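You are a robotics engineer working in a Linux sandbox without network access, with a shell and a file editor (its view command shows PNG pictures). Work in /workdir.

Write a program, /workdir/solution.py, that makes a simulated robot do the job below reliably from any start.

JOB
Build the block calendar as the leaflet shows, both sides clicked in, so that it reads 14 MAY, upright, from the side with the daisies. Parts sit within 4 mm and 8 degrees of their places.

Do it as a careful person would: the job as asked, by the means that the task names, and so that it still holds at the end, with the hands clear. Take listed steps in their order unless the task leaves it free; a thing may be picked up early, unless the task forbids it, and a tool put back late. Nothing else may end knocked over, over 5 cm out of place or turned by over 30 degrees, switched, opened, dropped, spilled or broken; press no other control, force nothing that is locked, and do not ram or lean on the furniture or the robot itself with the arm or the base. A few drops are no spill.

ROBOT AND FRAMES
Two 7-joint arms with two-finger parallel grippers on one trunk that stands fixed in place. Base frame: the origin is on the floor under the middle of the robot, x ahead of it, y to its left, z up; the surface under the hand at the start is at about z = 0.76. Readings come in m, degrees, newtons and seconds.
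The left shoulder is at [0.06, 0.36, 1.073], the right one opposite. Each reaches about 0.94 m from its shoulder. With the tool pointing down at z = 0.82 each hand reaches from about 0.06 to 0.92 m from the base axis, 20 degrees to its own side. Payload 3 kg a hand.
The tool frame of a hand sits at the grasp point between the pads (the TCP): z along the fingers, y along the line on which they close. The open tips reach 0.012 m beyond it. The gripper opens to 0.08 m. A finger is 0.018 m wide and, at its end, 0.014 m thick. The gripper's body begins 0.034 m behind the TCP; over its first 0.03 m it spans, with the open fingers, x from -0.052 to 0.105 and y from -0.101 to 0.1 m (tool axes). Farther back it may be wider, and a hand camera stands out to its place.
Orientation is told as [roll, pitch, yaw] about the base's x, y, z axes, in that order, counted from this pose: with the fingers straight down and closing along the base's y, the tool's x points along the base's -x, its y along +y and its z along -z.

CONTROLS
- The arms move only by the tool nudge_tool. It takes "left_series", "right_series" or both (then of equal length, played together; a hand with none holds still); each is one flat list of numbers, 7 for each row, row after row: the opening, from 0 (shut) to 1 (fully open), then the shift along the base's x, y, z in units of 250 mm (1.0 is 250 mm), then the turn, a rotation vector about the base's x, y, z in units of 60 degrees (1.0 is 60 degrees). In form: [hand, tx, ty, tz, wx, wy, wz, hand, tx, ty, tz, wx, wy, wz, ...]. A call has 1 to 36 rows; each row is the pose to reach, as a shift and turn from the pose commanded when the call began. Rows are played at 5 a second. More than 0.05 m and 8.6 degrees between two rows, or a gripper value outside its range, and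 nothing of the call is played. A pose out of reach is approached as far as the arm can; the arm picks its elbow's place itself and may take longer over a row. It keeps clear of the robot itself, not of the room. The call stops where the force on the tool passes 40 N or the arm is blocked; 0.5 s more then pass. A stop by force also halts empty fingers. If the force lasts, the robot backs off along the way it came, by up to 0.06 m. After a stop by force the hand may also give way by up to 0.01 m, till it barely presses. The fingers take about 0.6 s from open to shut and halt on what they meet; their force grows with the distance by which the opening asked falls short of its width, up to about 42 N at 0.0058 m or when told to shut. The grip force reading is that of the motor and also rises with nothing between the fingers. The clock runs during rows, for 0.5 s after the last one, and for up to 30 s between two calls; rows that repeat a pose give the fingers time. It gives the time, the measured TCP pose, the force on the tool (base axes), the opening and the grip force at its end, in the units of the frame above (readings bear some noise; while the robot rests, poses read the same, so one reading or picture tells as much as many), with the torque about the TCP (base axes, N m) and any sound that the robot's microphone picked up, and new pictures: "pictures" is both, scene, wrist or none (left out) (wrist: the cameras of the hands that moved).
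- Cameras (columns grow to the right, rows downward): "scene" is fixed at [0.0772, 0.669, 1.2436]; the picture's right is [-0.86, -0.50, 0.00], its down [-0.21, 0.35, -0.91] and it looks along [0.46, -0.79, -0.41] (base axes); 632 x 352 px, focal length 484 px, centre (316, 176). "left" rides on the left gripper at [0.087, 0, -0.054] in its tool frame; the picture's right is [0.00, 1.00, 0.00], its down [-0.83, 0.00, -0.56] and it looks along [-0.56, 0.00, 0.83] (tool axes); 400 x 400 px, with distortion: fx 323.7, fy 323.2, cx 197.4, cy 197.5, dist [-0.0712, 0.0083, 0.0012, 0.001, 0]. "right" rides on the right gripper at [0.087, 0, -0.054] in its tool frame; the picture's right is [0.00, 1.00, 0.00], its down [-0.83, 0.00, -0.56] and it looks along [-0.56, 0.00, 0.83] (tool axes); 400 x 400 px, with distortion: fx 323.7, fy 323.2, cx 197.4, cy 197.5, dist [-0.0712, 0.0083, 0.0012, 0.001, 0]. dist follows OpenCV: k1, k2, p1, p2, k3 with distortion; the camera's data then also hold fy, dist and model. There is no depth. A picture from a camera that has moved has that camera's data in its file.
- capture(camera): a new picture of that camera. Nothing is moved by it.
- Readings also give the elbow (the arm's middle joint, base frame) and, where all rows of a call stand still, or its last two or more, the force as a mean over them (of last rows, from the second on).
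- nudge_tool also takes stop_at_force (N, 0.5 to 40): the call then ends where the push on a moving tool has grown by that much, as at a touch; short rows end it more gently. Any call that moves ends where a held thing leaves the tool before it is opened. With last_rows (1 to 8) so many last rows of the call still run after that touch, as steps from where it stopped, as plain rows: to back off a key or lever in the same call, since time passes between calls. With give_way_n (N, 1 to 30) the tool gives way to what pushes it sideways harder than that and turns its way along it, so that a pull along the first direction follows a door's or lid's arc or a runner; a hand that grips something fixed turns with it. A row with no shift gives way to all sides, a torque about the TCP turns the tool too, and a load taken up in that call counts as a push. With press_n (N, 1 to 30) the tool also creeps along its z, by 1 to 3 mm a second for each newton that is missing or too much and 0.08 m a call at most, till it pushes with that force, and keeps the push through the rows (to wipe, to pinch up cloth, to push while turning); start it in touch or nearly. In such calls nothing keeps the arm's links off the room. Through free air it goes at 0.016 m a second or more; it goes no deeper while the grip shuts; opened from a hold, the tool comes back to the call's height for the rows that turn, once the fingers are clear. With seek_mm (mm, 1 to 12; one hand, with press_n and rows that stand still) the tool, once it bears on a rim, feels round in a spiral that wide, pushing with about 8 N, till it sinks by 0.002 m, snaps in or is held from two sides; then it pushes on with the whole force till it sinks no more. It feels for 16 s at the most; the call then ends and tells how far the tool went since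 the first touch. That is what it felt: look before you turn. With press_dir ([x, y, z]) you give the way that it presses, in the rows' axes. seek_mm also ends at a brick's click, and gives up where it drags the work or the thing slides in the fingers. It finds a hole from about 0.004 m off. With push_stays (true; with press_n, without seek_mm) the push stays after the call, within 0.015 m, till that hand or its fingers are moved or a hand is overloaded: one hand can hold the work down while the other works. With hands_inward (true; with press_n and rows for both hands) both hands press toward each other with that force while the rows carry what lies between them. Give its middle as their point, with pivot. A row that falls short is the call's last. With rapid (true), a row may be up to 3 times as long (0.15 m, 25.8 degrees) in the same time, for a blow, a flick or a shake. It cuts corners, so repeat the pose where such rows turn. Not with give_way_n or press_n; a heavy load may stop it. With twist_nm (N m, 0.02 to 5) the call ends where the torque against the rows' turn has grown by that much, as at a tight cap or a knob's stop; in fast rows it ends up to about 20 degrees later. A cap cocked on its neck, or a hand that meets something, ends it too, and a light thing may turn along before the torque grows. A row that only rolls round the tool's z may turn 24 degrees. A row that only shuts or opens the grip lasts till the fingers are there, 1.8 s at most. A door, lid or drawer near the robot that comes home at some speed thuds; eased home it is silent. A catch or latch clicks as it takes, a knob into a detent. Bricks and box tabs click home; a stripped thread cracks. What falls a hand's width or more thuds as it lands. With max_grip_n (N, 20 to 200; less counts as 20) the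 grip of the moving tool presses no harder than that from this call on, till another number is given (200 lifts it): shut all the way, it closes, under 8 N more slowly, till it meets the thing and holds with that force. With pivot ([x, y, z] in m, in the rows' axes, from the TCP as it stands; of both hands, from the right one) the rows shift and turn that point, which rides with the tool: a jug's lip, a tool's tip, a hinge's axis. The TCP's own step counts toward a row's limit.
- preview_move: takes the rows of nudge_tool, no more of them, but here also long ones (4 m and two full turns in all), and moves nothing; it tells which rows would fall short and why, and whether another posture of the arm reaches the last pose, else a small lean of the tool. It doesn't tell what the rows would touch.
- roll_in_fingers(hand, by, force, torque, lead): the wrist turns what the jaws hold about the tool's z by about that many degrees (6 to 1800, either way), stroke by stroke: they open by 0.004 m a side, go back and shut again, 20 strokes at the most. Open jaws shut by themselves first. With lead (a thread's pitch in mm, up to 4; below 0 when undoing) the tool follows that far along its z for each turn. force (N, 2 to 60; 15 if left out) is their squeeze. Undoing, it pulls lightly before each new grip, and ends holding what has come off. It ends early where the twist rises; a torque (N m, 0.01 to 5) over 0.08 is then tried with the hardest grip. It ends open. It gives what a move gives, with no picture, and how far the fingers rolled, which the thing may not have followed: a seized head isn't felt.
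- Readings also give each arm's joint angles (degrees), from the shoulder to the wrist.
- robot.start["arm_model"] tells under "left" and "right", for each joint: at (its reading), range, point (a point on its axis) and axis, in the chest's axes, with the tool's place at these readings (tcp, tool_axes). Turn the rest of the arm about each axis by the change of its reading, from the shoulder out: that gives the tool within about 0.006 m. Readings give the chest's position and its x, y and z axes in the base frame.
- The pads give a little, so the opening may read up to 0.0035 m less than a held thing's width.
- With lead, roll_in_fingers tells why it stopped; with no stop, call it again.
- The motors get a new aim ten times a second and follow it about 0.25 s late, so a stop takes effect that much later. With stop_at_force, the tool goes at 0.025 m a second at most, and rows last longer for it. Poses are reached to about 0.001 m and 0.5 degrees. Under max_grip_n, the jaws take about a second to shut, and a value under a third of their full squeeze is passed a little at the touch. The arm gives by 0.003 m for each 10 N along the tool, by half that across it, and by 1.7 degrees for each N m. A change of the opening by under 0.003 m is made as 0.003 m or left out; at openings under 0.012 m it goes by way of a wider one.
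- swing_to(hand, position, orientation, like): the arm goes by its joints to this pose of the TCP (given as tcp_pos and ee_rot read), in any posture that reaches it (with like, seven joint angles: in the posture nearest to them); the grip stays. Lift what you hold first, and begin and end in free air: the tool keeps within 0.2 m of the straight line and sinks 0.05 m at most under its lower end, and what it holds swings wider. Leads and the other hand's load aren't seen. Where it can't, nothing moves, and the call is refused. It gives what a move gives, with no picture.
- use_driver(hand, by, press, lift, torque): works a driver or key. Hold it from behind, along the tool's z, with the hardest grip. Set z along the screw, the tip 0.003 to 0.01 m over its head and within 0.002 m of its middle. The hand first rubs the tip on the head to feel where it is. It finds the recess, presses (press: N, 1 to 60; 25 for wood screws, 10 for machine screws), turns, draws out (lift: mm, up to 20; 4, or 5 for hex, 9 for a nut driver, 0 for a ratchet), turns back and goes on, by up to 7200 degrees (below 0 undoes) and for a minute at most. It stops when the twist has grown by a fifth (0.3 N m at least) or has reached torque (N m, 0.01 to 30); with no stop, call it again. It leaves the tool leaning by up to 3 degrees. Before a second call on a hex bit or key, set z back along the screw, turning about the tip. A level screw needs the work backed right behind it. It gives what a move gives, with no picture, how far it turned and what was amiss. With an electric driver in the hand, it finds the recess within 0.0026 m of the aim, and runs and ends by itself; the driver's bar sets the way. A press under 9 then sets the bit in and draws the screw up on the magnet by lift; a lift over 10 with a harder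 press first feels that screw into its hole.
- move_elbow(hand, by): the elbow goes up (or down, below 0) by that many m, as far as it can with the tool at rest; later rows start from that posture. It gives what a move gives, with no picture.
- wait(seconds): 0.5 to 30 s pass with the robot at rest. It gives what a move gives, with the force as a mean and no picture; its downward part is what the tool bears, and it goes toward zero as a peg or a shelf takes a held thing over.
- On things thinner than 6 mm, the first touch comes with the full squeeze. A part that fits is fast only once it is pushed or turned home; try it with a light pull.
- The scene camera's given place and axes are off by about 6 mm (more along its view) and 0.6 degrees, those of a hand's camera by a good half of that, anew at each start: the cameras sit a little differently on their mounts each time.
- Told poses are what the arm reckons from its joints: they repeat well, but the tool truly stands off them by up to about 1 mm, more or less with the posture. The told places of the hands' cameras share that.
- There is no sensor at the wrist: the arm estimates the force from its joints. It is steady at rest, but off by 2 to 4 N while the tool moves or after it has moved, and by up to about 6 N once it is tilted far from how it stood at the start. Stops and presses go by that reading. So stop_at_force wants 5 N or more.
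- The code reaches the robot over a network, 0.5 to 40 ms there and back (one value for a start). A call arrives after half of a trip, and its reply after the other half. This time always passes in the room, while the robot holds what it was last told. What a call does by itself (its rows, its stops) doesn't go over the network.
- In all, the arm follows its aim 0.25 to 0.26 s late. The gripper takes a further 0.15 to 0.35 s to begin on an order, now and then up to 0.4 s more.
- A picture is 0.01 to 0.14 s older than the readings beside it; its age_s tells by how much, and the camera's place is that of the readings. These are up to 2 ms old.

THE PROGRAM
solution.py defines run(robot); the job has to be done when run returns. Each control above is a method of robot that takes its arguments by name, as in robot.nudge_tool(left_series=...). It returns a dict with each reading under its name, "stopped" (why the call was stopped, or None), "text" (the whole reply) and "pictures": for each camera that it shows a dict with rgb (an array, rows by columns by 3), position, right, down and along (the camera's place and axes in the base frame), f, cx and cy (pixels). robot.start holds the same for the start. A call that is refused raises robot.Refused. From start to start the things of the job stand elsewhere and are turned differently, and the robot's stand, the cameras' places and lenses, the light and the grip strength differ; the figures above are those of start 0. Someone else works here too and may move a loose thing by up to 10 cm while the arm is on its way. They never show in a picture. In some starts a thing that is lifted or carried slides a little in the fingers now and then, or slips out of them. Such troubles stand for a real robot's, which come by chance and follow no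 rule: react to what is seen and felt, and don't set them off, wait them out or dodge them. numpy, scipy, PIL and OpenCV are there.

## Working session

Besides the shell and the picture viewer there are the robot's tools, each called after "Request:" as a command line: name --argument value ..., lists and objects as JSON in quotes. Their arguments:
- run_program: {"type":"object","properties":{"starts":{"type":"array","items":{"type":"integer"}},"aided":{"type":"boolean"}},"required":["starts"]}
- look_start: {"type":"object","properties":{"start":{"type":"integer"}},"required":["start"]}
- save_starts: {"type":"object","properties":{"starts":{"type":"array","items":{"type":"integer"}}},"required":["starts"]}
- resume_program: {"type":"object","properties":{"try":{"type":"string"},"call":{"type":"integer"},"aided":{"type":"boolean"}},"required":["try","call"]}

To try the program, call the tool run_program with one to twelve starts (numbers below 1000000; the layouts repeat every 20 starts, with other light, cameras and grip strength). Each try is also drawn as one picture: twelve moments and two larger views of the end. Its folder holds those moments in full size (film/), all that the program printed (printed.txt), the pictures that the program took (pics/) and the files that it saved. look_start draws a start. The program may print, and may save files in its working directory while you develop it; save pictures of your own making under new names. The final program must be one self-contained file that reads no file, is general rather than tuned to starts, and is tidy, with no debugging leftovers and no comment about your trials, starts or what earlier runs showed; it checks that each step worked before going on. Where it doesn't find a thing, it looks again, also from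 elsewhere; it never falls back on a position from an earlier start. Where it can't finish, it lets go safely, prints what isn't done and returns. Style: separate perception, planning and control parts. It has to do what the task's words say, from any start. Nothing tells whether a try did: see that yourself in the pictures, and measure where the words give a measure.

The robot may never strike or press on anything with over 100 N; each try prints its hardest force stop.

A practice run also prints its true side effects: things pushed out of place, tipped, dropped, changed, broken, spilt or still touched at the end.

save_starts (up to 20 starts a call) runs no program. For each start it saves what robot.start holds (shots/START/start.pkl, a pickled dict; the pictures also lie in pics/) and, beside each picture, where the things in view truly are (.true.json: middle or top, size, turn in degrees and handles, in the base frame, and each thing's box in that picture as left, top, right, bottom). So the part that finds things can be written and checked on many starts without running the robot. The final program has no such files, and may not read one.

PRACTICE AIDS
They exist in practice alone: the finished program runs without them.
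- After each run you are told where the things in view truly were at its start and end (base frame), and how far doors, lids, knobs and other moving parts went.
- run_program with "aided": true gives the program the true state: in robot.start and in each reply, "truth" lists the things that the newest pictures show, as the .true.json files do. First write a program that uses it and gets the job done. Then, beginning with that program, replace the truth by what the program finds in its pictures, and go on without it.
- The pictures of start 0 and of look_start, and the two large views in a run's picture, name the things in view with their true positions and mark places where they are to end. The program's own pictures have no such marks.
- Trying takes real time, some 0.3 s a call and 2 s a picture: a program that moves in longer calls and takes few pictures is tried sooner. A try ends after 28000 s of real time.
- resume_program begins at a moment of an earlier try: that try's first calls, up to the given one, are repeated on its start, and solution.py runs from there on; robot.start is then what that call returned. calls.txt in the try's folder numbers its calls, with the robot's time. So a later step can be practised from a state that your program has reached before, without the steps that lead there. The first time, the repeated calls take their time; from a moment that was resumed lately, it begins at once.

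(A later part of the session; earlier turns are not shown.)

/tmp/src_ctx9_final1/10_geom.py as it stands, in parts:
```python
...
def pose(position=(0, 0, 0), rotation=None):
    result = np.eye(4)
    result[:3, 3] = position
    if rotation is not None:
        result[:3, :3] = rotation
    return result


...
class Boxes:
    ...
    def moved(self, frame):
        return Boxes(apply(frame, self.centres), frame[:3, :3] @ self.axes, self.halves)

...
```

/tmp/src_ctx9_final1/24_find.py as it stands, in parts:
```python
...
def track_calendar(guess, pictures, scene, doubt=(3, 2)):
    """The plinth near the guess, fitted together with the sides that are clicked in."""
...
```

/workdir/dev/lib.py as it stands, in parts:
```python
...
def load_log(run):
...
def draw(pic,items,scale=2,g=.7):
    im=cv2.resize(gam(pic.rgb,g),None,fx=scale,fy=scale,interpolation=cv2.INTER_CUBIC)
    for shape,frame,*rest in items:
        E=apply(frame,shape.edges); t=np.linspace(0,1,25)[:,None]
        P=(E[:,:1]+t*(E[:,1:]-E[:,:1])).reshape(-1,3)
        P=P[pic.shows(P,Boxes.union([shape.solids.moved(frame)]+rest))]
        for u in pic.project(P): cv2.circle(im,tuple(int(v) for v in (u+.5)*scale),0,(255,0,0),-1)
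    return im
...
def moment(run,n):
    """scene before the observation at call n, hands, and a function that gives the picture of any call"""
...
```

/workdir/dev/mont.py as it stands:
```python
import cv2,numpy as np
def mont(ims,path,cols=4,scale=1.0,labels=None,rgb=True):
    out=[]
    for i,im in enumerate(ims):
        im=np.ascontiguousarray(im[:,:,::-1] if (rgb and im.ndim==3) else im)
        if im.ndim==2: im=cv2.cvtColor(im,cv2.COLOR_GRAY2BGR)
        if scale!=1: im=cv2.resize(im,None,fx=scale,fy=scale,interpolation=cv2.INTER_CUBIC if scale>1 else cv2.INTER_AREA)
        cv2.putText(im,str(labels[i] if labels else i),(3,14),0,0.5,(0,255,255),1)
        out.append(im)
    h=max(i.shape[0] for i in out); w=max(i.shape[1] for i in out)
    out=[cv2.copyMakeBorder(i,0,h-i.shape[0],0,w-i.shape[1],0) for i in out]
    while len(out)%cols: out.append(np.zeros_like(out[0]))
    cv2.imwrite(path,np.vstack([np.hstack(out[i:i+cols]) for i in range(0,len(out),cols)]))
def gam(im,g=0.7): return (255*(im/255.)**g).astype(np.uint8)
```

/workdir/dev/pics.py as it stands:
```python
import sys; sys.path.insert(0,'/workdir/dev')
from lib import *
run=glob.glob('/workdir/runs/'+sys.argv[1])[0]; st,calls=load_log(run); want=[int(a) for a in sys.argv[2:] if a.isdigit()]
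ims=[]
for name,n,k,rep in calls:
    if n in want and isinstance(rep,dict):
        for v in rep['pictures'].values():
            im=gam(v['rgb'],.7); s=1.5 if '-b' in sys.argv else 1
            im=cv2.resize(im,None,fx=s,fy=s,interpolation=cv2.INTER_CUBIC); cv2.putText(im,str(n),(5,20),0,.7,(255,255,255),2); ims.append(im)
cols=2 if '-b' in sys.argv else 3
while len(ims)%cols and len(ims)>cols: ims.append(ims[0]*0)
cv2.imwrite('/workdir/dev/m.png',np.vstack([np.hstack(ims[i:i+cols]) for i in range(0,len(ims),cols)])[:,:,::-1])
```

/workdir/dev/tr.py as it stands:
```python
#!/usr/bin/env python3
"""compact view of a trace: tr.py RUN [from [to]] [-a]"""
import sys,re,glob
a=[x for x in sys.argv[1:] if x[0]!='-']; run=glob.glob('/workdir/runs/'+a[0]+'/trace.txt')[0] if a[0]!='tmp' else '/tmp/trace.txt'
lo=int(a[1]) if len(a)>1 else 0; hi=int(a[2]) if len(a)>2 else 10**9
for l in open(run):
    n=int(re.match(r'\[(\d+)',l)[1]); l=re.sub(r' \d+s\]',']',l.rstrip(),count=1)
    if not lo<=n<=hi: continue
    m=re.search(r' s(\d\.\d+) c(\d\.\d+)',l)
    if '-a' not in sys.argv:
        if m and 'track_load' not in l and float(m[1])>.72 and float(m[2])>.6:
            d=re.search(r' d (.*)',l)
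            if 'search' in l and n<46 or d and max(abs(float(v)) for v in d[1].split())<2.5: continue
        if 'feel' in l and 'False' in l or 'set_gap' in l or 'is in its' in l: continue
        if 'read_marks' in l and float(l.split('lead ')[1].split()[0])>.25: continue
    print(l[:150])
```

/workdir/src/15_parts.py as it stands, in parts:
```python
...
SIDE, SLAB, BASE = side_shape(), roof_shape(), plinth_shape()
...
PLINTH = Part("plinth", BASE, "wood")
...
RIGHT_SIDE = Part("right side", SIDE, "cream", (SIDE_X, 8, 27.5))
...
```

View /workdir/dev/m.png

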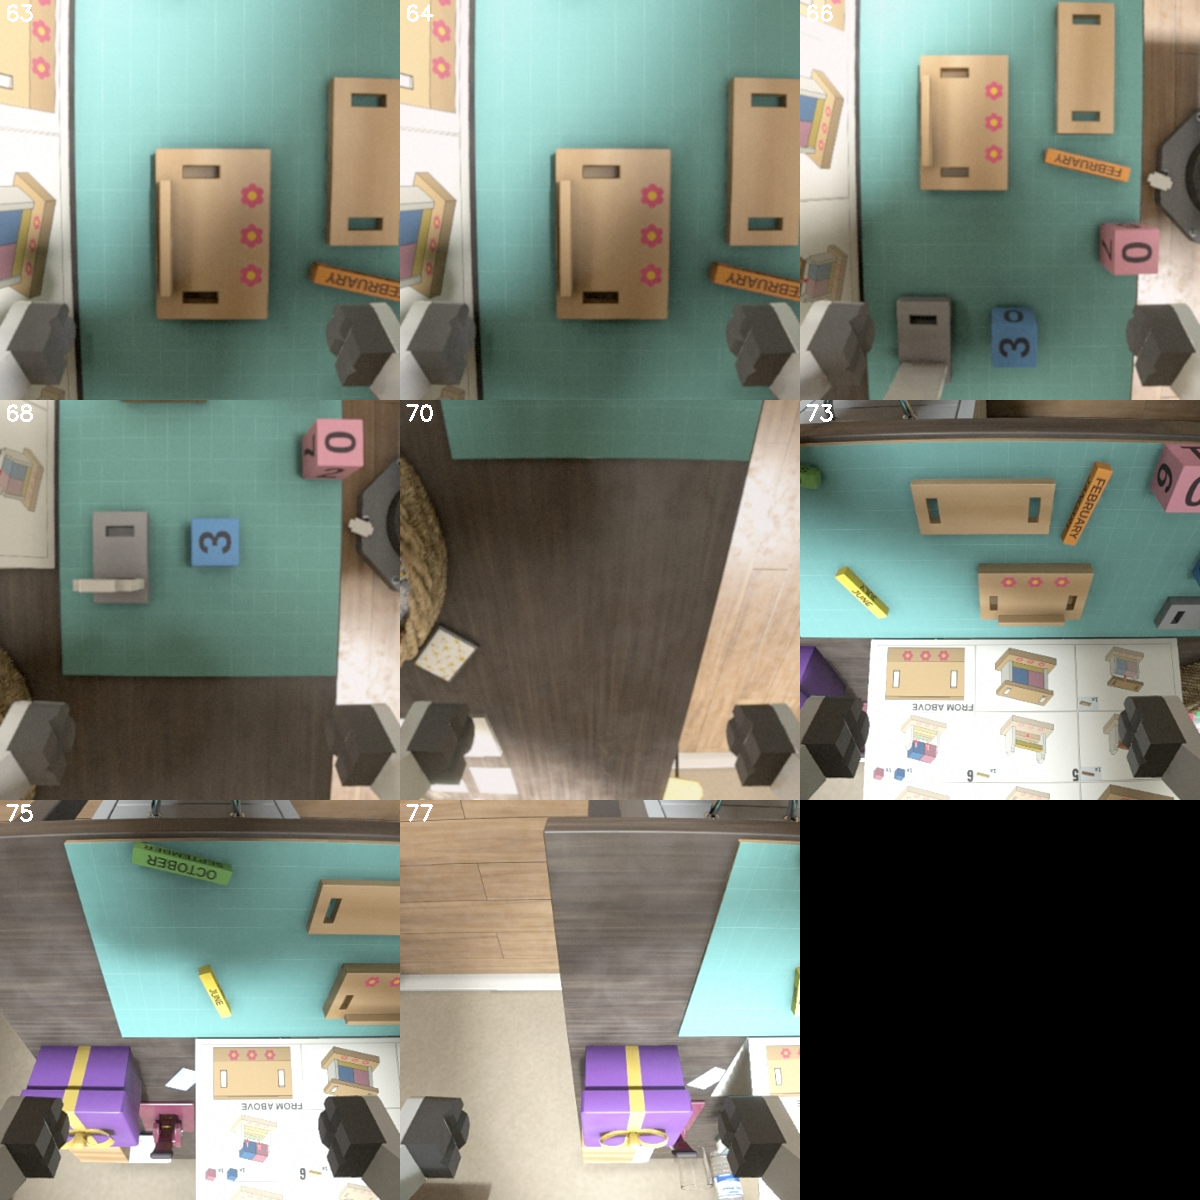

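```bash
cd /workdir; grep -E "TRANSFER|PUSH|>>|CHAOS|read_ends|feel .* True|seek" runs/049_start139/trace.txt | awk -F'[][ ]' '$2>55 && $2<500' | cut -c1-190 | head -90
```

```text
[62 116s] CHAOS dropped right side rise [0.716 0.237 0.873]
[62 116s] >> Trying again: the right side slipped out of the fingers.
[65 119s] read_ends right side lead 1.37 turned 0
[67 122s] read_ends right side lead 7.28 turned 0
[67 122s] TRANSFER right side left w8 [ 0.  0. 15.] [0.715 0.238 0.822] yaw 180 tilt 0 -> [0.686 0.018 0.825] yaw 180 tilt 0 True
[79 151s] feel left True z 0.8360 err -0.3 -0.5 12.8 -0.2 -0.1 0.1 F [2.6, 1.0, 1.6] 
[80 153s] feel left True z 0.8358 err 0.4 0.2 34.8 0.1 -0.4 0.0 F [2.7, 0.8, 1.9] 
[82 156s] feel left True z 0.8360 err 0.0 0.5 12.3 0.1 0.4 -0.1 F [2.5, 0.2, 1.0] 
[83 158s] feel left True z 0.8359 err 0.0 -0.3 34.9 0.1 -0.3 0.1 F [2.2, 0.0, 1.0] 
[85 161s] feel left True z 0.8357 err 0.2 0.1 12.0 0.3 -0.1 0.1 F [2.0, -0.5, 1.0] 
[86 163s] feel left True z 0.8356 err 0.1 0.0 34.9 -0.3 -0.2 0.1 F [1.6, -0.2, 1.0] 
[88 166s] feel left True z 0.8354 err -0.3 -0.4 11.7 -0.1 0.5 -0.3 F [0.4, 0.8, 2.1] 
[89 168s] feel left True z 0.8338 err 0.1 0.1 33.4 -0.0 -0.1 -0.0 F [0.4, 0.0, 2.3] 
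[91 171s] feel left True z 0.8358 err -0.2 0.3 12.1 0.0 -0.3 -0.3 F [1.1, -0.3, 1.6] 
[92 173s] feel left True z 0.8357 err 0.0 -0.1 34.9 0.1 -0.2 0.1 F [0.8, -0.3, 2.0] 
[94 176s] feel left True z 0.8358 err -0.1 0.4 12.1 0.0 0.2 0.3 F [0.5, 0.0, 2.4] 
[95 177s] feel left True z 0.8359 err 0.0 -0.3 35.1 -0.1 -0.0 0.1 F [1.1, 0.4, 2.7] 
[97 180s] feel left True z 0.8340 err 0.1 0.4 10.3 -0.1 0.2 -0.1 F [2.4, 0.3, 2.8] 
[98 182s] feel left True z 0.8340 err 0.1 -0.1 35.0 0.0 0.0 0.0 F [2.0, 0.4, 3.1] 
[100 185s] feel left True z 0.8341 err -0.3 -0.6 10.4 0.3 -0.1 -0.1 F [2.2, -0.3, 3.6] 
[101 187s] feel left True z 0.8336 err 0.6 -0.4 34.5 0.1 0.2 0.0 F [2.2, 0.3, 3.3] 
[103 190s] feel left True z 0.8340 err -0.1 0.7 10.3 -0.5 -0.2 -0.1 F [1.3, 0.7, 2.4] 
[104 192s] feel left True z 0.8339 err 0.2 -0.1 34.9 0.0 0.0 0.0 F [1.6, -0.1, 2.3] 
[106 195s] feel left True z 0.8339 err -0.3 -0.2 10.2 0.2 -0.1 -0.2 F [1.6, 1.4, 0.9] 
[107 197s] feel left True z 0.8338 err -0.1 0.4 34.9 0.0 0.0 0.0 F [1.6, 2.0, 1.3] 
[109 200s] feel left True z 0.8337 err -0.1 -0.3 10.0 -0.2 0.2 0.3 F [1.0, 1.1, 1.2] 
[110 202s] feel left True z 0.8336 err 0.2 0.0 34.9 0.1 -0.4 0.1 F [1.3, 1.4, 1.3] 
[112 220s] feel left True z 0.8336 err 0.7 0.7 34.8 -0.1 -0.1 1.0 F [3.0, 1.0, 1.7] 
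[112 220s] seek () {} z 0.8336 F [3.0, 1.0, 1.7]  stopped in row 3 (left hand): the force on the tool changed by as much as was asked; the c
[118 228s] feel left True z 0.8356 err 0.0 0.2 12.4 0.1 -0.2 0.2 F [2.6, -1.1, 2.6] 
[119 230s] feel left True z 0.8356 err 0.2 0.0 35.0 0.0 0.0 0.1 F [2.6, -0.4, 3.2] 
[121 233s] feel left True z 0.8357 err -0.8 -0.2 12.0 -0.0 0.2 -0.2 F [1.9, 0.5, 2.5] 
[122 235s] feel left True z 0.8357 err 0.3 -0.4 35.0 0.0 -0.0 0.1 F [2.2, 0.2, 2.6] 
[124 238s] feel left True z 0.8356 err 0.3 1.0 11.9 -0.0 0.2 -0.2 F [1.9, -0.4, 1.8] 
[125 240s] feel left True z 0.8354 err 0.0 -0.1 34.8 0.2 -0.5 0.2 F [2.1, -0.2, 2.1] 
[127 243s] feel left True z 0.8336 err -0.6 -0.1 9.9 -0.1 0.1 0.1 F [2.6, 1.0, 1.7] 
[128 245s] feel left True z 0.8336 err 0.1 -0.3 35.0 0.0 0.0 0.0 F [2.8, 0.9, 1.5] 
[130 248s] feel left True z 0.8335 err 0.2 -0.0 9.8 -0.1 0.1 0.1 F [3.1, -0.3, 1.8] 
[131 250s] feel left True z 0.8335 err 0.0 -0.4 35.0 0.0 0.0 0.0 F [2.7, -0.4, 1.9] 
[133 253s] feel left True z 0.8335 err -0.2 0.3 9.8 0.2 -0.2 -0.0 F [2.0, -0.7, 2.7] 
[134 255s] feel left True z 0.8335 err 0.3 -0.1 35.0 0.1 0.0 0.0 F [1.8, -0.8, 2.4] 
[136 258s] feel left True z 0.8337 err 0.0 0.4 10.0 -0.1 0.2 -0.0 F [2.2, -1.4, 1.5] 
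[137 260s] feel left True z 0.8337 err 0.3 0.1 35.0 0.0 0.0 0.0 F [1.8, -1.4, 2.3] 
[139 263s] feel left True z 0.8333 err -0.3 -0.4 9.6 -0.1 0.2 -0.0 F [1.5, -1.5, 1.6] 
[140 265s] feel left True z 0.8325 err 0.2 0.3 34.2 0.1 -0.2 0.1 F [1.8, -1.7, 2.2] 
[142 268s] feel left True z 0.8334 err 0.1 0.3 9.7 -0.0 0.0 0.1 F [1.6, -0.8, 2.2] 
[143 269s] feel left True z 0.8334 err 0.3 -0.1 35.0 0.0 0.0 0.0 F [1.8, -0.4, 2.5] 
[145 272s] feel left True z 0.8334 err -0.4 -0.2 9.7 -0.0 -0.1 0.1 F [1.3, -1.1, 2.1] 
[146 274s] feel left True z 0.8333 err 0.1 -0.3 34.9 0.1 0.0 0.1 F [0.3, -0.5, 2.3] 
[148 277s] feel left True z 0.8334 err -0.5 0.6 9.7 0.2 -0.1 0.2 F [0.7, -1.1, 1.5] 
[149 279s] feel left True z 0.8334 err 0.0 -0.2 35.0 -0.1 -0.0 -0.0 F [0.6, -1.0, 2.0] 
[151 297s] feel left True z 0.8331 err 0.8 0.6 35.1 0.2 0.2 1.2 F [1.9, -1.0, 2.1] 
[151 297s] seek () {} z 0.8331 F [1.9, -1.0, 2.1]  stopped in row 3 (left hand): the force on the tool changed by as much as was asked; the c
[155 304s] feel left True z 0.8351 err -0.2 0.0 12.1 -0.0 0.0 -0.2 F [2.1, -1.5, 1.1] 
[156 306s] feel left True z 0.8350 err 0.1 -0.4 34.9 0.1 -0.2 0.1 F [1.5, -1.8, 1.6] 
[158 309s] feel left True z 0.8352 err -0.1 0.8 11.7 -0.2 0.1 -0.1 F [1.1, -1.3, 1.8] 
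[159 311s] feel left True z 0.8352 err 0.3 -0.4 35.0 0.0 0.0 0.0 F [1.4, -1.2, 2.0] 
[161 314s] feel left True z 0.8351 err 0.1 0.1 11.6 0.2 -0.1 -0.1 F [1.9, -0.9, 2.0] 
[162 316s] feel left True z 0.8351 err 0.3 -0.4 35.0 0.2 -0.1 0.2 F [2.1, -1.1, 2.0] 
[164 319s] feel left True z 0.8352 err -0.7 -0.3 11.7 -0.0 0.1 0.1 F [3.4, -1.2, 1.5] 
[165 321s] feel left True z 0.8352 err -0.1 -0.2 35.0 -0.2 -0.1 0.1 F [2.9, -0.9, 2.5] 
[167 324s] feel left True z 0.8352 err 0.1 1.0 11.7 0.3 0.2 -0.2 F [1.4, -1.2, 1.7] 
[168 326s] feel left True z 0.8351 err 0.0 -0.1 34.9 0.1 -0.3 0.1 F [1.0, -0.8, 2.1] 
[170 328s] feel left True z 0.8352 err 0.3 -0.2 11.7 -0.4 0.3 0.0 F [2.2, -0.9, 1.9] 
[171 330s] feel left True z 0.8350 err 0.0 0.0 34.8 0.1 -0.3 0.1 F [2.5, -0.6, 2.2] 
[173 334s] feel left True z 0.8330 err 0.0 -0.1 9.5 -0.1 0.2 -0.3 F [1.7, -1.9, 2.8] 
[174 335s] feel left True z 0.8330 err 0.1 -0.2 35.0 0.0 0.0 0.0 F [1.5, -1.6, 3.1] 
[176 338s] feel left True z 0.8350 err -0.6 0.0 11.5 0.4 -0.1 0.2 F [2.2, -1.9, 2.7] 
[177 340s] feel left True z 0.8350 err 0.2 -0.3 35.0 -0.2 -0.0 0.1 F [2.0, -1.9, 3.4] 
[179 343s] feel left True z 0.8331 err 0.3 0.5 9.6 -0.3 0.2 -0.2 F [2.7, -1.0, 2.0] 
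[180 345s] feel left True z 0.8331 err 0.1 -0.2 35.0 0.0 0.0 0.0 F [2.3, -0.8, 2.0] 
[182 348s] feel left True z 0.8329 err -0.4 0.3 9.4 0.2 -0.0 -0.3 F [2.1, -1.1, 2.4] 
[183 350s] feel left True z 0.8329 err 0.2 -0.1 35.0 -0.0 -0.0 0.1 F [2.2, -1.0, 2.4] 
[185 353s] feel left True z 0.8329 err 0.0 0.0 9.4 0.2 -0.0 0.2 F [2.9, 0.4, 1.9] 
[186 355s] feel left True z 0.8328 err 0.2 -0.1 34.9 0.0 0.0 0.0 F [3.1, 0.5, 2.2] 
[188 373s] feel left True z 0.8327 err 0.5 0.1 35.1 0.1 -0.1 1.0 F [0.7, 0.4, 1.2] 
[188 373s] seek () {} z 0.8327 F [0.7, 0.4, 1.2]  stopped in row 4 (left hand): the force on the tool changed by as much as was asked; the c
[191 376s] >> Trying again: the right side doesn't go down into its place.
[194 384s] feel left True z 0.8306 err -0.4 -0.3 9.7 -0.2 0.1 0.3 F [2.8, -1.5, 2.4] 
[201 393s] TRANSFER right side left w42 [ 0.  0. 16.] [0.716 0.237 0.823] yaw -90 tilt 8 -> [0.703 0.013 0.825] yaw -84 tilt 8 True
[212 417s] feel left True z 0.8366 err 0.7 0.2 12.3 0.4 -0.1 0.1 F [1.5, -0.2, 1.6] 
[213 419s] feel left True z 0.8367 err -0.3 -0.8 35.1 -0.2 -0.0 0.2 F [1.2, -0.1, 1.6] 
[215 422s] feel left True z 0.8366 err -0.1 -0.3 11.8 -0.1 0.2 -0.2 F [1.9, 0.0, 0.8] 
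[216 424s] feel left True z 0.8365 err 0.0 0.2 34.9 0.0 -0.2 0.1 F [2.4, 0.1, 0.9] 
[218 427s] feel left True z 0.8366 err 0.4 0.8 11.8 -0.1 -0.0 -0.2 F [1.5, -0.2, 1.3] 
[219 429s] feel left True z 0.8365 err 0.2 -0.3 34.9 0.0 0.0 0.0 F [0.9, -0.8, 2.0] 
[221 432s] feel left True z 0.8365 err -0.1 -0.1 11.7 0.2 0.2 0.4 F [0.8, 0.0, 2.1] 
[222 434s] feel left True z 0.8365 err -0.2 -0.3 35.0 -0.0 0.0 -0.5 F [1.1, -0.6, 2.5] 
[224 437s] feel left True z 0.8343 err -0.6 0.4 9.5 -0.0 -0.1 -0.1 F [1.2, -0.8, 1.9] 
[225 439s] feel left True z 0.8343 err 0.1 -0.2 35.0 0.0 0.0 0.0 F [1.2, -0.5, 2.2] 
```

```bash
cd /workdir; grep -E "TRANSFER|PUSH|>>|CHAOS|read_ends|track_load|track_calendar|sits|calibrate" runs/049_start139/trace.txt | awk -F'[][ ]' '$2<480' | cut -c1-170 | head -70; python3 - <<'E'
import sys; sys.path.insert(0,'dev')
from lib import *
st,calls=load_log('runs/049_start139')
for name,n,k,rep in calls:
    if name=='capture' and 58<n<420:
        print(n,[(t['name'][9:12],t['centre'],t.get('turn',t.get('yaw_deg',t.get('yaw')))) for t in rep.get('truth',[]) if ('side' in t['name'] or 'plinth' in t['name']) and t['centre'][1]<.26],rep['left_tcp_pos'])
E
```

```text
[23 37s] calibrate True -2.6 -1.7 0.4 0.1 0.1 0.1
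[43 77s] calibrate True 1.0 3.3 -2.2 -0.2 -0.1 0.1
[43 77s] track_calendar s0.99 c0.85 v1.85 n111 d -0.2 -0.3 0.3 -0.0 0.0 -0.1
[49 90s] sits right side False off -220.2 29.9 -2.3 -0.0 0.0 0.1
[49 90s] TRANSFER right side left w8 [ 0.  0. 26.] [0.716 0.238 0.833] yaw 0 tilt 0 -> [0.686 0.018 0.836] yaw -0 tilt 0 True
[58 112s] sits right side False off -219.5 29.9 -2.2 -0.0 0.0 0.1
[62 116s] CHAOS dropped right side rise [0.716 0.237 0.873]
[62 116s] >> Trying again: the right side slipped out of the fingers.
[65 119s] read_ends right side lead 1.37 turned 0
[67 122s] read_ends right side lead 7.28 turned 0
[67 122s] sits right side False off -219.8 29.4 -2.3 0.0 0.0 -0.1
[67 122s] TRANSFER right side left w8 [ 0.  0. 15.] [0.715 0.238 0.822] yaw 180 tilt 0 -> [0.686 0.018 0.825] yaw 180 tilt 0 True
[75 141s] sits right side False off -219.4 29.6 -2.3 -0.1 0.1 -0.1
[78 148s] track_load right side s1.00 c0.94 v0.74 n28 d(tool) -0.9 1.0 -0.8 -0.0 0.0 0.2
[78 148s] track_calendar s0.88 c0.75 v1.48 n89 d 0.1 -0.2 -0.1 0.1 -0.0 0.0
[115 224s] track_load right side s0.96 c0.94 v0.74 n28 d(tool) -0.3 -0.0 -0.1 0.1 0.0 -0.0
[115 224s] track_calendar s0.88 c0.74 v1.57 n94 d 4.5 -4.1 -0.1 -0.0 -0.1 2.0
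[117 225s] track_load right side s1.00 c0.94 v0.74 n28 d(tool) -0.1 0.0 0.0 0.0 -0.0 0.0
[117 225s] track_calendar s0.90 c0.76 v1.48 n89 d -0.1 0.0 0.2 0.0 0.0 -0.0
[154 301s] track_load right side s0.97 c0.94 v0.73 n28 d(tool) -0.3 0.1 -0.2 -0.1 -0.0 0.0
[154 301s] track_calendar s0.87 c0.75 v1.50 n90 d 3.4 3.1 0.1 -0.0 -0.0 1.6
[191 376s] track_load right side s0.97 c0.94 v0.73 n28 d(tool) -0.4 -0.0 -0.1 0.1 -0.0 0.0
[191 376s] track_calendar s0.90 c0.72 v1.56 n94 d 5.5 -4.1 0.0 -0.0 0.0 2.2
[191 376s] >> Trying again: the right side doesn't go down into its place.
[193 381s] track_load right side s1.00 c0.92 v0.74 n28 d(tool) 0.3 -0.0 -0.2 0.1 -0.0 -0.0
[201 393s] sits right side False off -221.5 35.3 -2.5 -0.1 -0.2 -6.0
[201 393s] TRANSFER right side left w42 [ 0.  0. 16.] [0.716 0.237 0.823] yaw -90 tilt 8 -> [0.703 0.013 0.825] yaw -84 tilt 8 True
[203 398s] track_calendar s0.94 c0.80 v0.52 n31 d 0.2 -0.8 -0.2 -0.0 0.1 -0.1
[208 407s] sits right side False off -222.4 34.9 -2.2 0.0 -0.0 -5.9
[211 414s] track_load right side s1.00 c0.65 v0.87 n16 d(tool) -2.6 0.6 -0.7 0.2 -0.0 -0.1
[211 414s] track_calendar s1.00 c0.82 v1.30 n78 d 0.3 0.7 -0.2 -0.1 0.0 0.1
[248 491s] track_load right side s1.00 c0.66 v0.87 n17 d(tool) 0.2 0.3 -0.3 0.0 0.0 -0.0
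[248 491s] track_calendar s0.88 c0.84 v1.32 n79 d 3.4 -3.4 -0.1 0.1 0.1 -1.2
[285 567s] track_load right side s0.95 c0.66 v0.87 n17 d(tool) 0.1 0.0 -0.3 -0.0 0.0 -0.0
[285 567s] track_calendar s0.91 c0.83 v1.23 n74 d 2.5 -2.2 0.1 -0.1 -0.0 -0.1
[322 644s] track_load right side s0.96 c0.62 v0.87 n16 d(tool) 0.3 0.0 -0.3 -0.1 0.1 0.0
[322 644s] track_calendar s0.94 c0.83 v1.26 n76 d 1.8 -4.9 -0.0 0.0 0.0 -1.0
[359 721s] track_load right side s1.00 c0.49 v0.87 n16 d(tool) 0.3 -0.0 -0.7 0.0 0.1 -0.0
[359 721s] track_calendar s0.86 c0.83 v1.33 n80 d 3.8 0.2 0.0 0.0 -0.0 -0.9
[394 797s] >> Trying again: the right side doesn't go down into its place.
[396 801s] track_load right side s1.00 c0.76 v0.85 n16 d(tool) 0.5 -0.1 -0.6 -0.0 0.0 -0.0
[406 817s] track_calendar s1.00 c0.72 v0.38 n23 d 5.6 1.0 -0.0 0.1 -0.0 -1.0
[408 822s] track_calendar s1.00 c0.86 v0.49 n29 d 5.0 1.2 0.1 0.1 -0.0 -1.2
[408 822s] read_ends right side lead 2.33 turned 179
[410 827s] read_ends right side lead 9.15 turned 0
[410 827s] sits right side False off -194.2 5.0 -30.5 3.3 102.8 -2.4
[412 834s] sits right side False off -279.4 7.0 -2.1 -0.0 -0.1 -1.3
[412 834s] TRANSFER right side left w8 [ 0.  0. 15.] [0.717 0.283 0.822] yaw 0 tilt 0 -> [0.717 0.003 0.824] yaw 2 tilt 0 True
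[419 848s] sits right side False off -279.5 6.7 -2.1 0.0 -0.1 -1.3
[422 855s] track_load right side s0.95 c0.83 v0.74 n27 d(tool) 0.1 0.9 -0.2 0.2 0.0 0.1
[422 855s] track_calendar s0.98 c0.68 v1.17 n70 d 0.7 0.5 0.2 0.0 -0.1 0.4
[434 879s] track_calendar s1.00 c0.75 v1.14 n69 d -0.7 -0.2 0.3 0.0 0.1 0.1
[434 879s] sits right side True off 0.0 -0.3 -0.0 0.0 -0.1 0.3
[434 879s] >> The right side is in its place.
[438 884s] track_calendar s1.00 c0.93 v0.34 n20 d -0.1 -0.2 -0.5 0.0 -0.0 -0.2
[438 884s] sits left side False off -107.8 6.7 -31.0 3.7 102.3 -2.9
[447 905s] track_calendar s1.00 c0.84 v0.36 n22 d -0.3 1.0 -0.6 -0.0 -0.0 -0.1
[447 905s] sits left side False off -109.0 7.1 -31.5 3.5 102.7 -2.8
[447 905s] PUSH left side left gap 0 [0.75  0.198 0.787] tilt 15 [-53.   2.   0.]
[458 950s] >> Trying again: the left side had to be slid free.
[459 950s] sits left side False off -111.8 -39.4 -40.5 1.9 89.9 -1.4
[459 950s] TRANSFER left side left w42 [-10.   0.   0.] [0.671 0.2   0.78 ] yaw -90 tilt 0 -> [ 0.586 -0.189  0.78 ] yaw 180 tilt 0 False
[461 965s] track_calendar s0.92 c0.86 v0.49 n29 d -0.1 -0.5 -0.4 -0.0 -0.0 -0.0
[470 978s] CHAOS dropped left side rise [0.67  0.2   0.821]
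[470 978s] >> Trying again: the left side slipped out of the fingers.
[473 980s] track_calendar s0.88 c0.84 v0.35 n21 d 0.1 0.5 0.0 0.0 0.0 -0.3
[473 980s] read_ends left side lead 6.55 turned 0
[473 980s] sits left side False off -112.4 -40.6 -39.5 2.6 90.0 -2.6
[473 980s] TRANSFER left side left w42 [-11.   0.  -9.] [0.67  0.209 0.781] yaw 89 tilt 8 -> [ 0.595 -0.189  0.781] yaw -0 tilt 8 FalseTraceback (most recent call last):
  File "<stdin>", line 6, in <module>
KeyError: 'left_tcp_pos'
```

```bash
cd /workdir; python3 - <<'E'
import sys; sys.path.insert(0,'dev')
from lib import *
st,calls=load_log('runs/049_start139')
last=None
for name,n,k,rep in calls:
    if isinstance(rep,dict) and 'left_tcp_pos' in rep: last=rep
    if name=='capture' and 44<n<425:
        print(n,[(t['name'][9:12],t['centre'],t.get('turn',t.get('yaw_deg',t.get('yaw')))) for t in rep.get('truth',[]) if ('side' in t['name'] or 'plinth' in t['name']) and t['centre'][1]<.26],last['left_tcp_pos'],last['left_ee_rot'])
E
python3 dev/tr.py 049_start139 49 62 | cut -c1-200; python3 dev/pics.py 049_start139 51 58 78 211 422 434
```

```text
49 [('sid', [0.715, 0.237, 0.809], -90.0), ('pli', [0.677, 0.06, 0.78], -90.0)] [0.4198, 0.52, 1.0499] [-0.2, 0.1, -0.3]
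53 [('sid', [0.715, 0.237, 0.809], -90.0), ('pli', [0.677, 0.06, 0.78], -90.0)] [0.7155, 0.2372, 0.8937] [0.2, 0.0, 0.2]
65 [('sid', [0.715, 0.237, 0.809], -90.0), ('pli', [0.677, 0.06, 0.78], -90.0)] [0.7156, 0.2371, 0.8733] [0.2, 0.0, 0.2]
67 [('sid', [0.715, 0.237, 0.809], -90.0), ('pli', [0.677, 0.06, 0.78], -90.0)] [0.7151, 0.2305, 0.888] [0.0, -15.2, 74.8]
70 [('sid', [0.715, 0.237, 0.809], -90.0), ('pli', [0.677, 0.06, 0.78], -90.0)] [0.7148, 0.2372, 0.8823] [0.0, 0.2, 179.6]
78 [('sid', [0.685, 0.019, 0.851], -90.0), ('pli', [0.677, 0.06, 0.78], -90.0)] [0.6854, 0.0181, 0.8646] [0.1, 0.1, 179.8]
115 [('sid', [0.686, 0.019, 0.851], -90.0), ('pli', [0.682, 0.056, 0.78], -88.0)] [0.6865, 0.0187, 0.8635] [-0.4, 0.0, -179.8]
117 [('sid', [0.692, 0.015, 0.85], -88.0), ('pli', [0.682, 0.056, 0.78], -88.0)] [0.6929, 0.0146, 0.8632] [-0.1, 0.3, -177.7]
154 [('sid', [0.693, 0.016, 0.851], -88.0), ('pli', [0.685, 0.059, 0.78], -86.0)] [0.6932, 0.0151, 0.8631] [-0.1, 0.1, -178.0]
191 [('sid', [0.697, 0.02, 0.851], -86.0), ('pli', [0.691, 0.055, 0.78], -84.0)] [0.6978, 0.0192, 0.8632] [-0.1, -0.1, -176.3]
193 [('sid', [0.717, 0.24, 0.869], -89.0), ('pli', [0.691, 0.055, 0.78], -84.0)] [0.7181, 0.2392, 0.8814] [-0.1, -0.3, -179.5]
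201 [('sid', [0.715, 0.237, 0.809], -90.0), ('pli', [0.691, 0.055, 0.78], -84.0)] [0.6633, 0.2389, 0.8691] [0.0, 29.8, 180.0]
203 [('sid', [0.715, 0.237, 0.809], -90.0), ('pli', [0.691, 0.055, 0.78], -84.0)] [0.716, 0.2355, 0.8836] [0.0, 7.9, -90.4]
211 [('sid', [0.703, 0.012, 0.851], -84.0), ('pli', [0.691, 0.055, 0.78], -84.0)] [0.7034, 0.0123, 0.865] [0.0, 8.2, -84.3]
248 [('sid', [0.702, 0.016, 0.851], -84.0), ('pli', [0.695, 0.052, 0.78], -85.0)] [0.7024, 0.0167, 0.8644] [0.0, 8.3, -84.3]
285 [('sid', [0.705, 0.012, 0.851], -85.0), ('pli', [0.697, 0.049, 0.78], -85.0)] [0.7052, 0.0125, 0.8639] [0.0, 8.1, -85.4]
322 [('sid', [0.708, 0.01, 0.851], -86.0), ('pli', [0.699, 0.045, 0.78], -86.0)] [0.7077, 0.0102, 0.8635] [0.0, 7.9, -85.7]
359 [('sid', [0.708, 0.004, 0.851], -86.0), ('pli', [0.702, 0.045, 0.78], -87.0)] [0.708, 0.0042, 0.8637] [0.3, 7.9, -86.4]
396 [('sid', [0.715, 0.24, 0.869], -90.0), ('pli', [0.708, 0.046, 0.78], -88.0)] [0.7149, 0.2404, 0.8809] [0.2, 8.0, -89.7]
404 [('sid', [0.717, 0.196, 0.779], 90.0), ('pli', [0.708, 0.046, 0.78], -88.0)] [0.7145, 0.1857, 0.8694] [-0.1, 30.2, -89.8]
406 [('sid', [0.717, 0.196, 0.779], 90.0), ('pli', [0.708, 0.046, 0.78], -88.0)] [0.6979, 0.1665, 0.8423] [-0.2, 14.9, -120.1]
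408 [('sid', [0.717, 0.196, 0.779], 90.0), ('pli', [0.708, 0.046, 0.78], -88.0)] [0.7137, 0.1962, 0.8841] [-0.3, 0.2, -15.0]
410 [('sid', [0.717, 0.196, 0.779], 90.0), ('pli', [0.708, 0.046, 0.78], -88.0)] [0.7218, 0.2205, 0.8817] [-0.2, 15.1, 90.1]
412 [('sid', [0.717, 0.196, 0.779], 90.0), ('pli', [0.708, 0.046, 0.78], -88.0)] [0.7165, 0.3374, 0.9098] [-0.1, 30.0, 89.8]
414 [('sid', [0.717, 0.196, 0.779], 90.0), ('pli', [0.708, 0.046, 0.78], -88.0)] [0.7167, 0.2827, 0.8823] [0.1, 0.1, 0.5]
422 [('sid', [0.717, 0.004, 0.851], -89.0), ('sid', [0.717, 0.196, 0.779], 90.0), ('pli', [0.708, 0.046, 0.78], -88.0)] [0.7172, 0.0033, 0.8642] [-0.2, -0.2, 1.4]
[49] sits right side False off -220.2 29.9 -2.3 -0.0 0.0 0.1
[49] TRANSFER right side left w8 [ 0.  0. 26.] [0.716 0.238 0.833] yaw 0 tilt 0 -> [0.686 0.018 0.836] yaw -0 tilt 0 True
[58] sits right side False off -219.5 29.9 -2.2 -0.0 0.0 0.1
[62] CHAOS dropped right side rise [0.716 0.237 0.873]
[62] >> Trying again: the right side slipped out of the fingers.
```

View /workdir/dev/m.png

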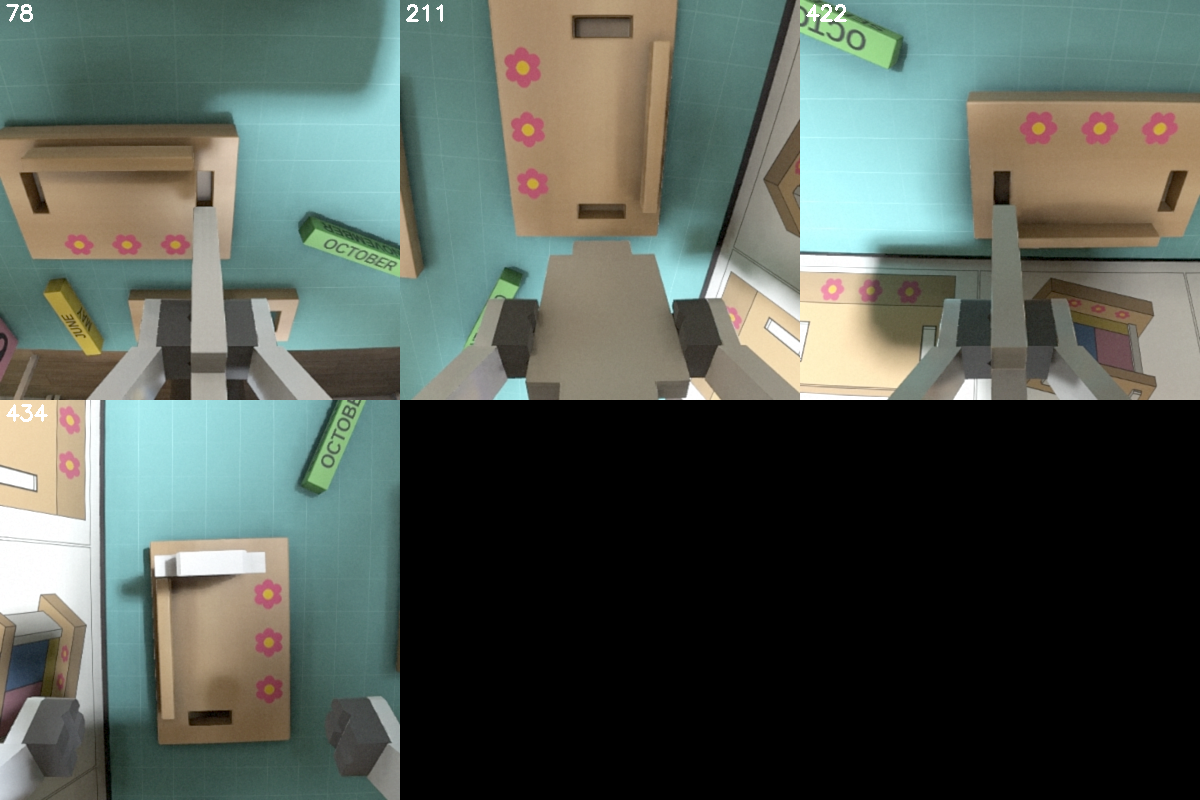

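```bash
cd /workdir; sed -n 60,120p dev/lib.py; cat src/22_mount.py
```

```text
            s.t=rep.get('t',s.t); s.truth=rep.get('truth',s.truth); return rep
        return call
def replay(run_,until=10**9,trace=False,tol=.02):
    global BUILDER,ROBOT
    ROBOT=Replay(run_,until,tol)
    try:
        if trace: exec(open('/workdir/dev/trace.py').read(),globals()); run(ROBOT)
        else: BUILDER=Builder(ROBOT); BUILDER.build()
    except EndOfLog as e: print(str(e))
    return BUILDER

BYNAME={p.name:p for p in STEPS+[PLINTH]}
def moment(run,n):
    """scene before the observation at call n, hands, and a function that gives the picture of any call"""
    run=glob.glob('/workdir/runs/'+run)[0]; st,calls=load_log(run); f=open(run+'/scenes.pkl','rb'); best=None
    try:
        while True:
            s=pickle.load(f)
            if s[0]>n: break
            if best is None or s[0]>best[0]: best=s
    except EOFError: pass
    for q in sorted(glob.glob('/workdir/runs/*_'+run.split('_')[-1]+'/log.pkl'))[::-1]:
        if len(st['pictures'])<3:
            try: st=pickle.load(open(q,'rb'))
            except EOFError: pass
    r=Stub(); r.start=st; H=[Hand(r,h) for h in('left','right')]
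    sc=Scene(best[1]); sc.poses={BYNAME[k]:v for k,v in best[2].items()}; sc.built=[BYNAME[k] for k in best[3]]; sc.read={BYNAME[k] for k in best[4]}; sc.gift_box=best[6]
    def note(upto):
        for name,k,kw,rep in calls:
            if k<=upto and isinstance(rep,dict) and 'left_tcp_pos' in rep:
                for h in H: h._note(rep); h.aim=h.tool
    for h,c,l in zip(H,best[5],best[7]): h.mount.correction=c; h.mount.slack=1.5*MM; h.load=l and Load(BYNAME[l[0]],l[1],l[2])
    def pic(k):
        note(k); rep=[c for c in calls if c[1]==k and c[0]=='capture'][0][3]; name=list(rep['pictures'])[0]
        p=H[name=='right'].picture(rep['pictures'][name]); p.truth={t['name']:t for t in rep.get('truth',[])}; note(n); return p
    note(n); return sc,H,pic


class Mount:
    """How a hand's camera truly sits: a correction to the place that it is told to have."""

    def __init__(self):
        self.correction = np.eye(4)
        self.slack = 6 * MM

    def calibrate(self, pictures, scene, floor_doubt):
        """Makes pictures of the plinth from different sides agree. Returns its pose, or None."""
        plinth, blockers = scene.poses[PLINTH], scene.things(without=[PLINTH])
        doubts = spread((4, 4, 8), 0.6), spread((20, 20, floor_doubt / MM), (0.15, 0.15, 10))
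        prior = np.diag(np.concatenate([np.diag(doubt) for doubt in doubts]) ** -2)
        level = BASE.resting(turn(EZ, heading(plinth[:, 0])), *plinth[:2, 3], scene.floor)
        for doubt, reach in ((spread(5, (1, 1, 2)), 24), (spread(1.5, 1), 8), (spread(1, 1), 6)):
            fits = [(picture, fit_edges(BASE, plinth, [picture], doubt, blockers, reach))
                    for picture in pictures]
            terms = [self._equations(picture, fit, plinth) for picture, fit in fits
                     if fit.support > 0.5]
            if len(terms) < 4:
                break
            slopes, misfits = (np.array(field) for field in zip(*terms))
            drift = np.concatenate([twist_between(np.eye(4), self.correction),
                                    twist_between(level, plinth)])
            weights = np.ones(len(terms))
            for _ in range(5):
                change = np.linalg.solve(
                    np.einsum("n,nij,nik->jk", weights, slopes, slopes) + prior,
                    np.einsum("n,nij,ni->j", weights, slopes, misfits) - prior @ drift)
                left_over = np.linalg.norm(misfits - slopes @ change, axis=1)
                weights = 1 / (1 + (left_over / 4) ** 2)
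            self.correction = self.correction @ twisted(np.eye(4), change[:6])
            plinth = twisted(plinth, change[6:])
        else:
            if (left_over < 5).sum() >= max(4, len(pictures) - 2):
                self.slack = 1.5 * MM
                return plinth
        self.correction = np.eye(4)
        return None

    @staticmethod
    def _equations(picture, fit, plinth):
        """How one sighting depends on the mount's and the plinth's errors, in its own sigmas."""
        axes, eye = picture.camera[:3, :3], picture.camera[:3, 3]
        lever = np.cross(axes.T, plinth[:3, 3] - eye).T
        effect = np.block([[axes, lever], [np.zeros((3, 3)), axes]])
        scatter = np.linalg.inv(fit.information + np.eye(6)) + spread(0.25, 0.1) ** 2
        weight = np.linalg.inv(np.linalg.cholesky(scatter))
        return weight @ np.hstack([-effect, np.eye(6)]), weight @ twist_between(plinth, fit.pose)
```

```bash
cd /workdir; cat > /tmp/a.py <<'E'
import sys; sys.path.insert(0,'dev')
from lib import *
ims=[]
for n in (78,211,422):
    sc,H,pic=moment('049_start139',n); p=pic(n); h=H[0]
    L=h.load; fr=p.tool@L.pose
    cal=track_calendar(sc.poses[PLINTH],[p],sc)
    print(n,'tool',p.tool[:3,3]*1000,'load',fr[:3,3]*1000,'in tool',L.pose[:3,3]*1000,'plinth',cal.pose[:3,3]*1000,'slot',(cal.pose@RIGHT_SIDE.place)[:3,3]*1000)
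    im=draw(p,[(SIDE,fr),(BASE,cal.pose,SIDE.solids.moved(fr))],3)
    ims.append(im)
cv2.imwrite('dev/m.png',ims[0][300:1200,0:900,::-1])
E
python3 /tmp/a.py
```

```text
78 tool [686.357  19.898 864.551] load [685.477  18.916 850.084] in tool [-0.893  0.958 14.468] plinth [677.815  60.591 781.804] slot [685.794  17.658 809.259]
211 tool [703.071  13.624 865.033] load [703.895  11.382 849.379] in tool [-4.516  0.58  15.166] plinth [691.547  55.36  781.559] slot [703.901  13.554 809.132]
422 tool [717.299   3.355 864.465] load [717.185   4.182 849.402] in tool [ 0.148  0.866 15.061] plinth [708.76   46.636 781.875] slot [718.162   4.019 809.371]
```

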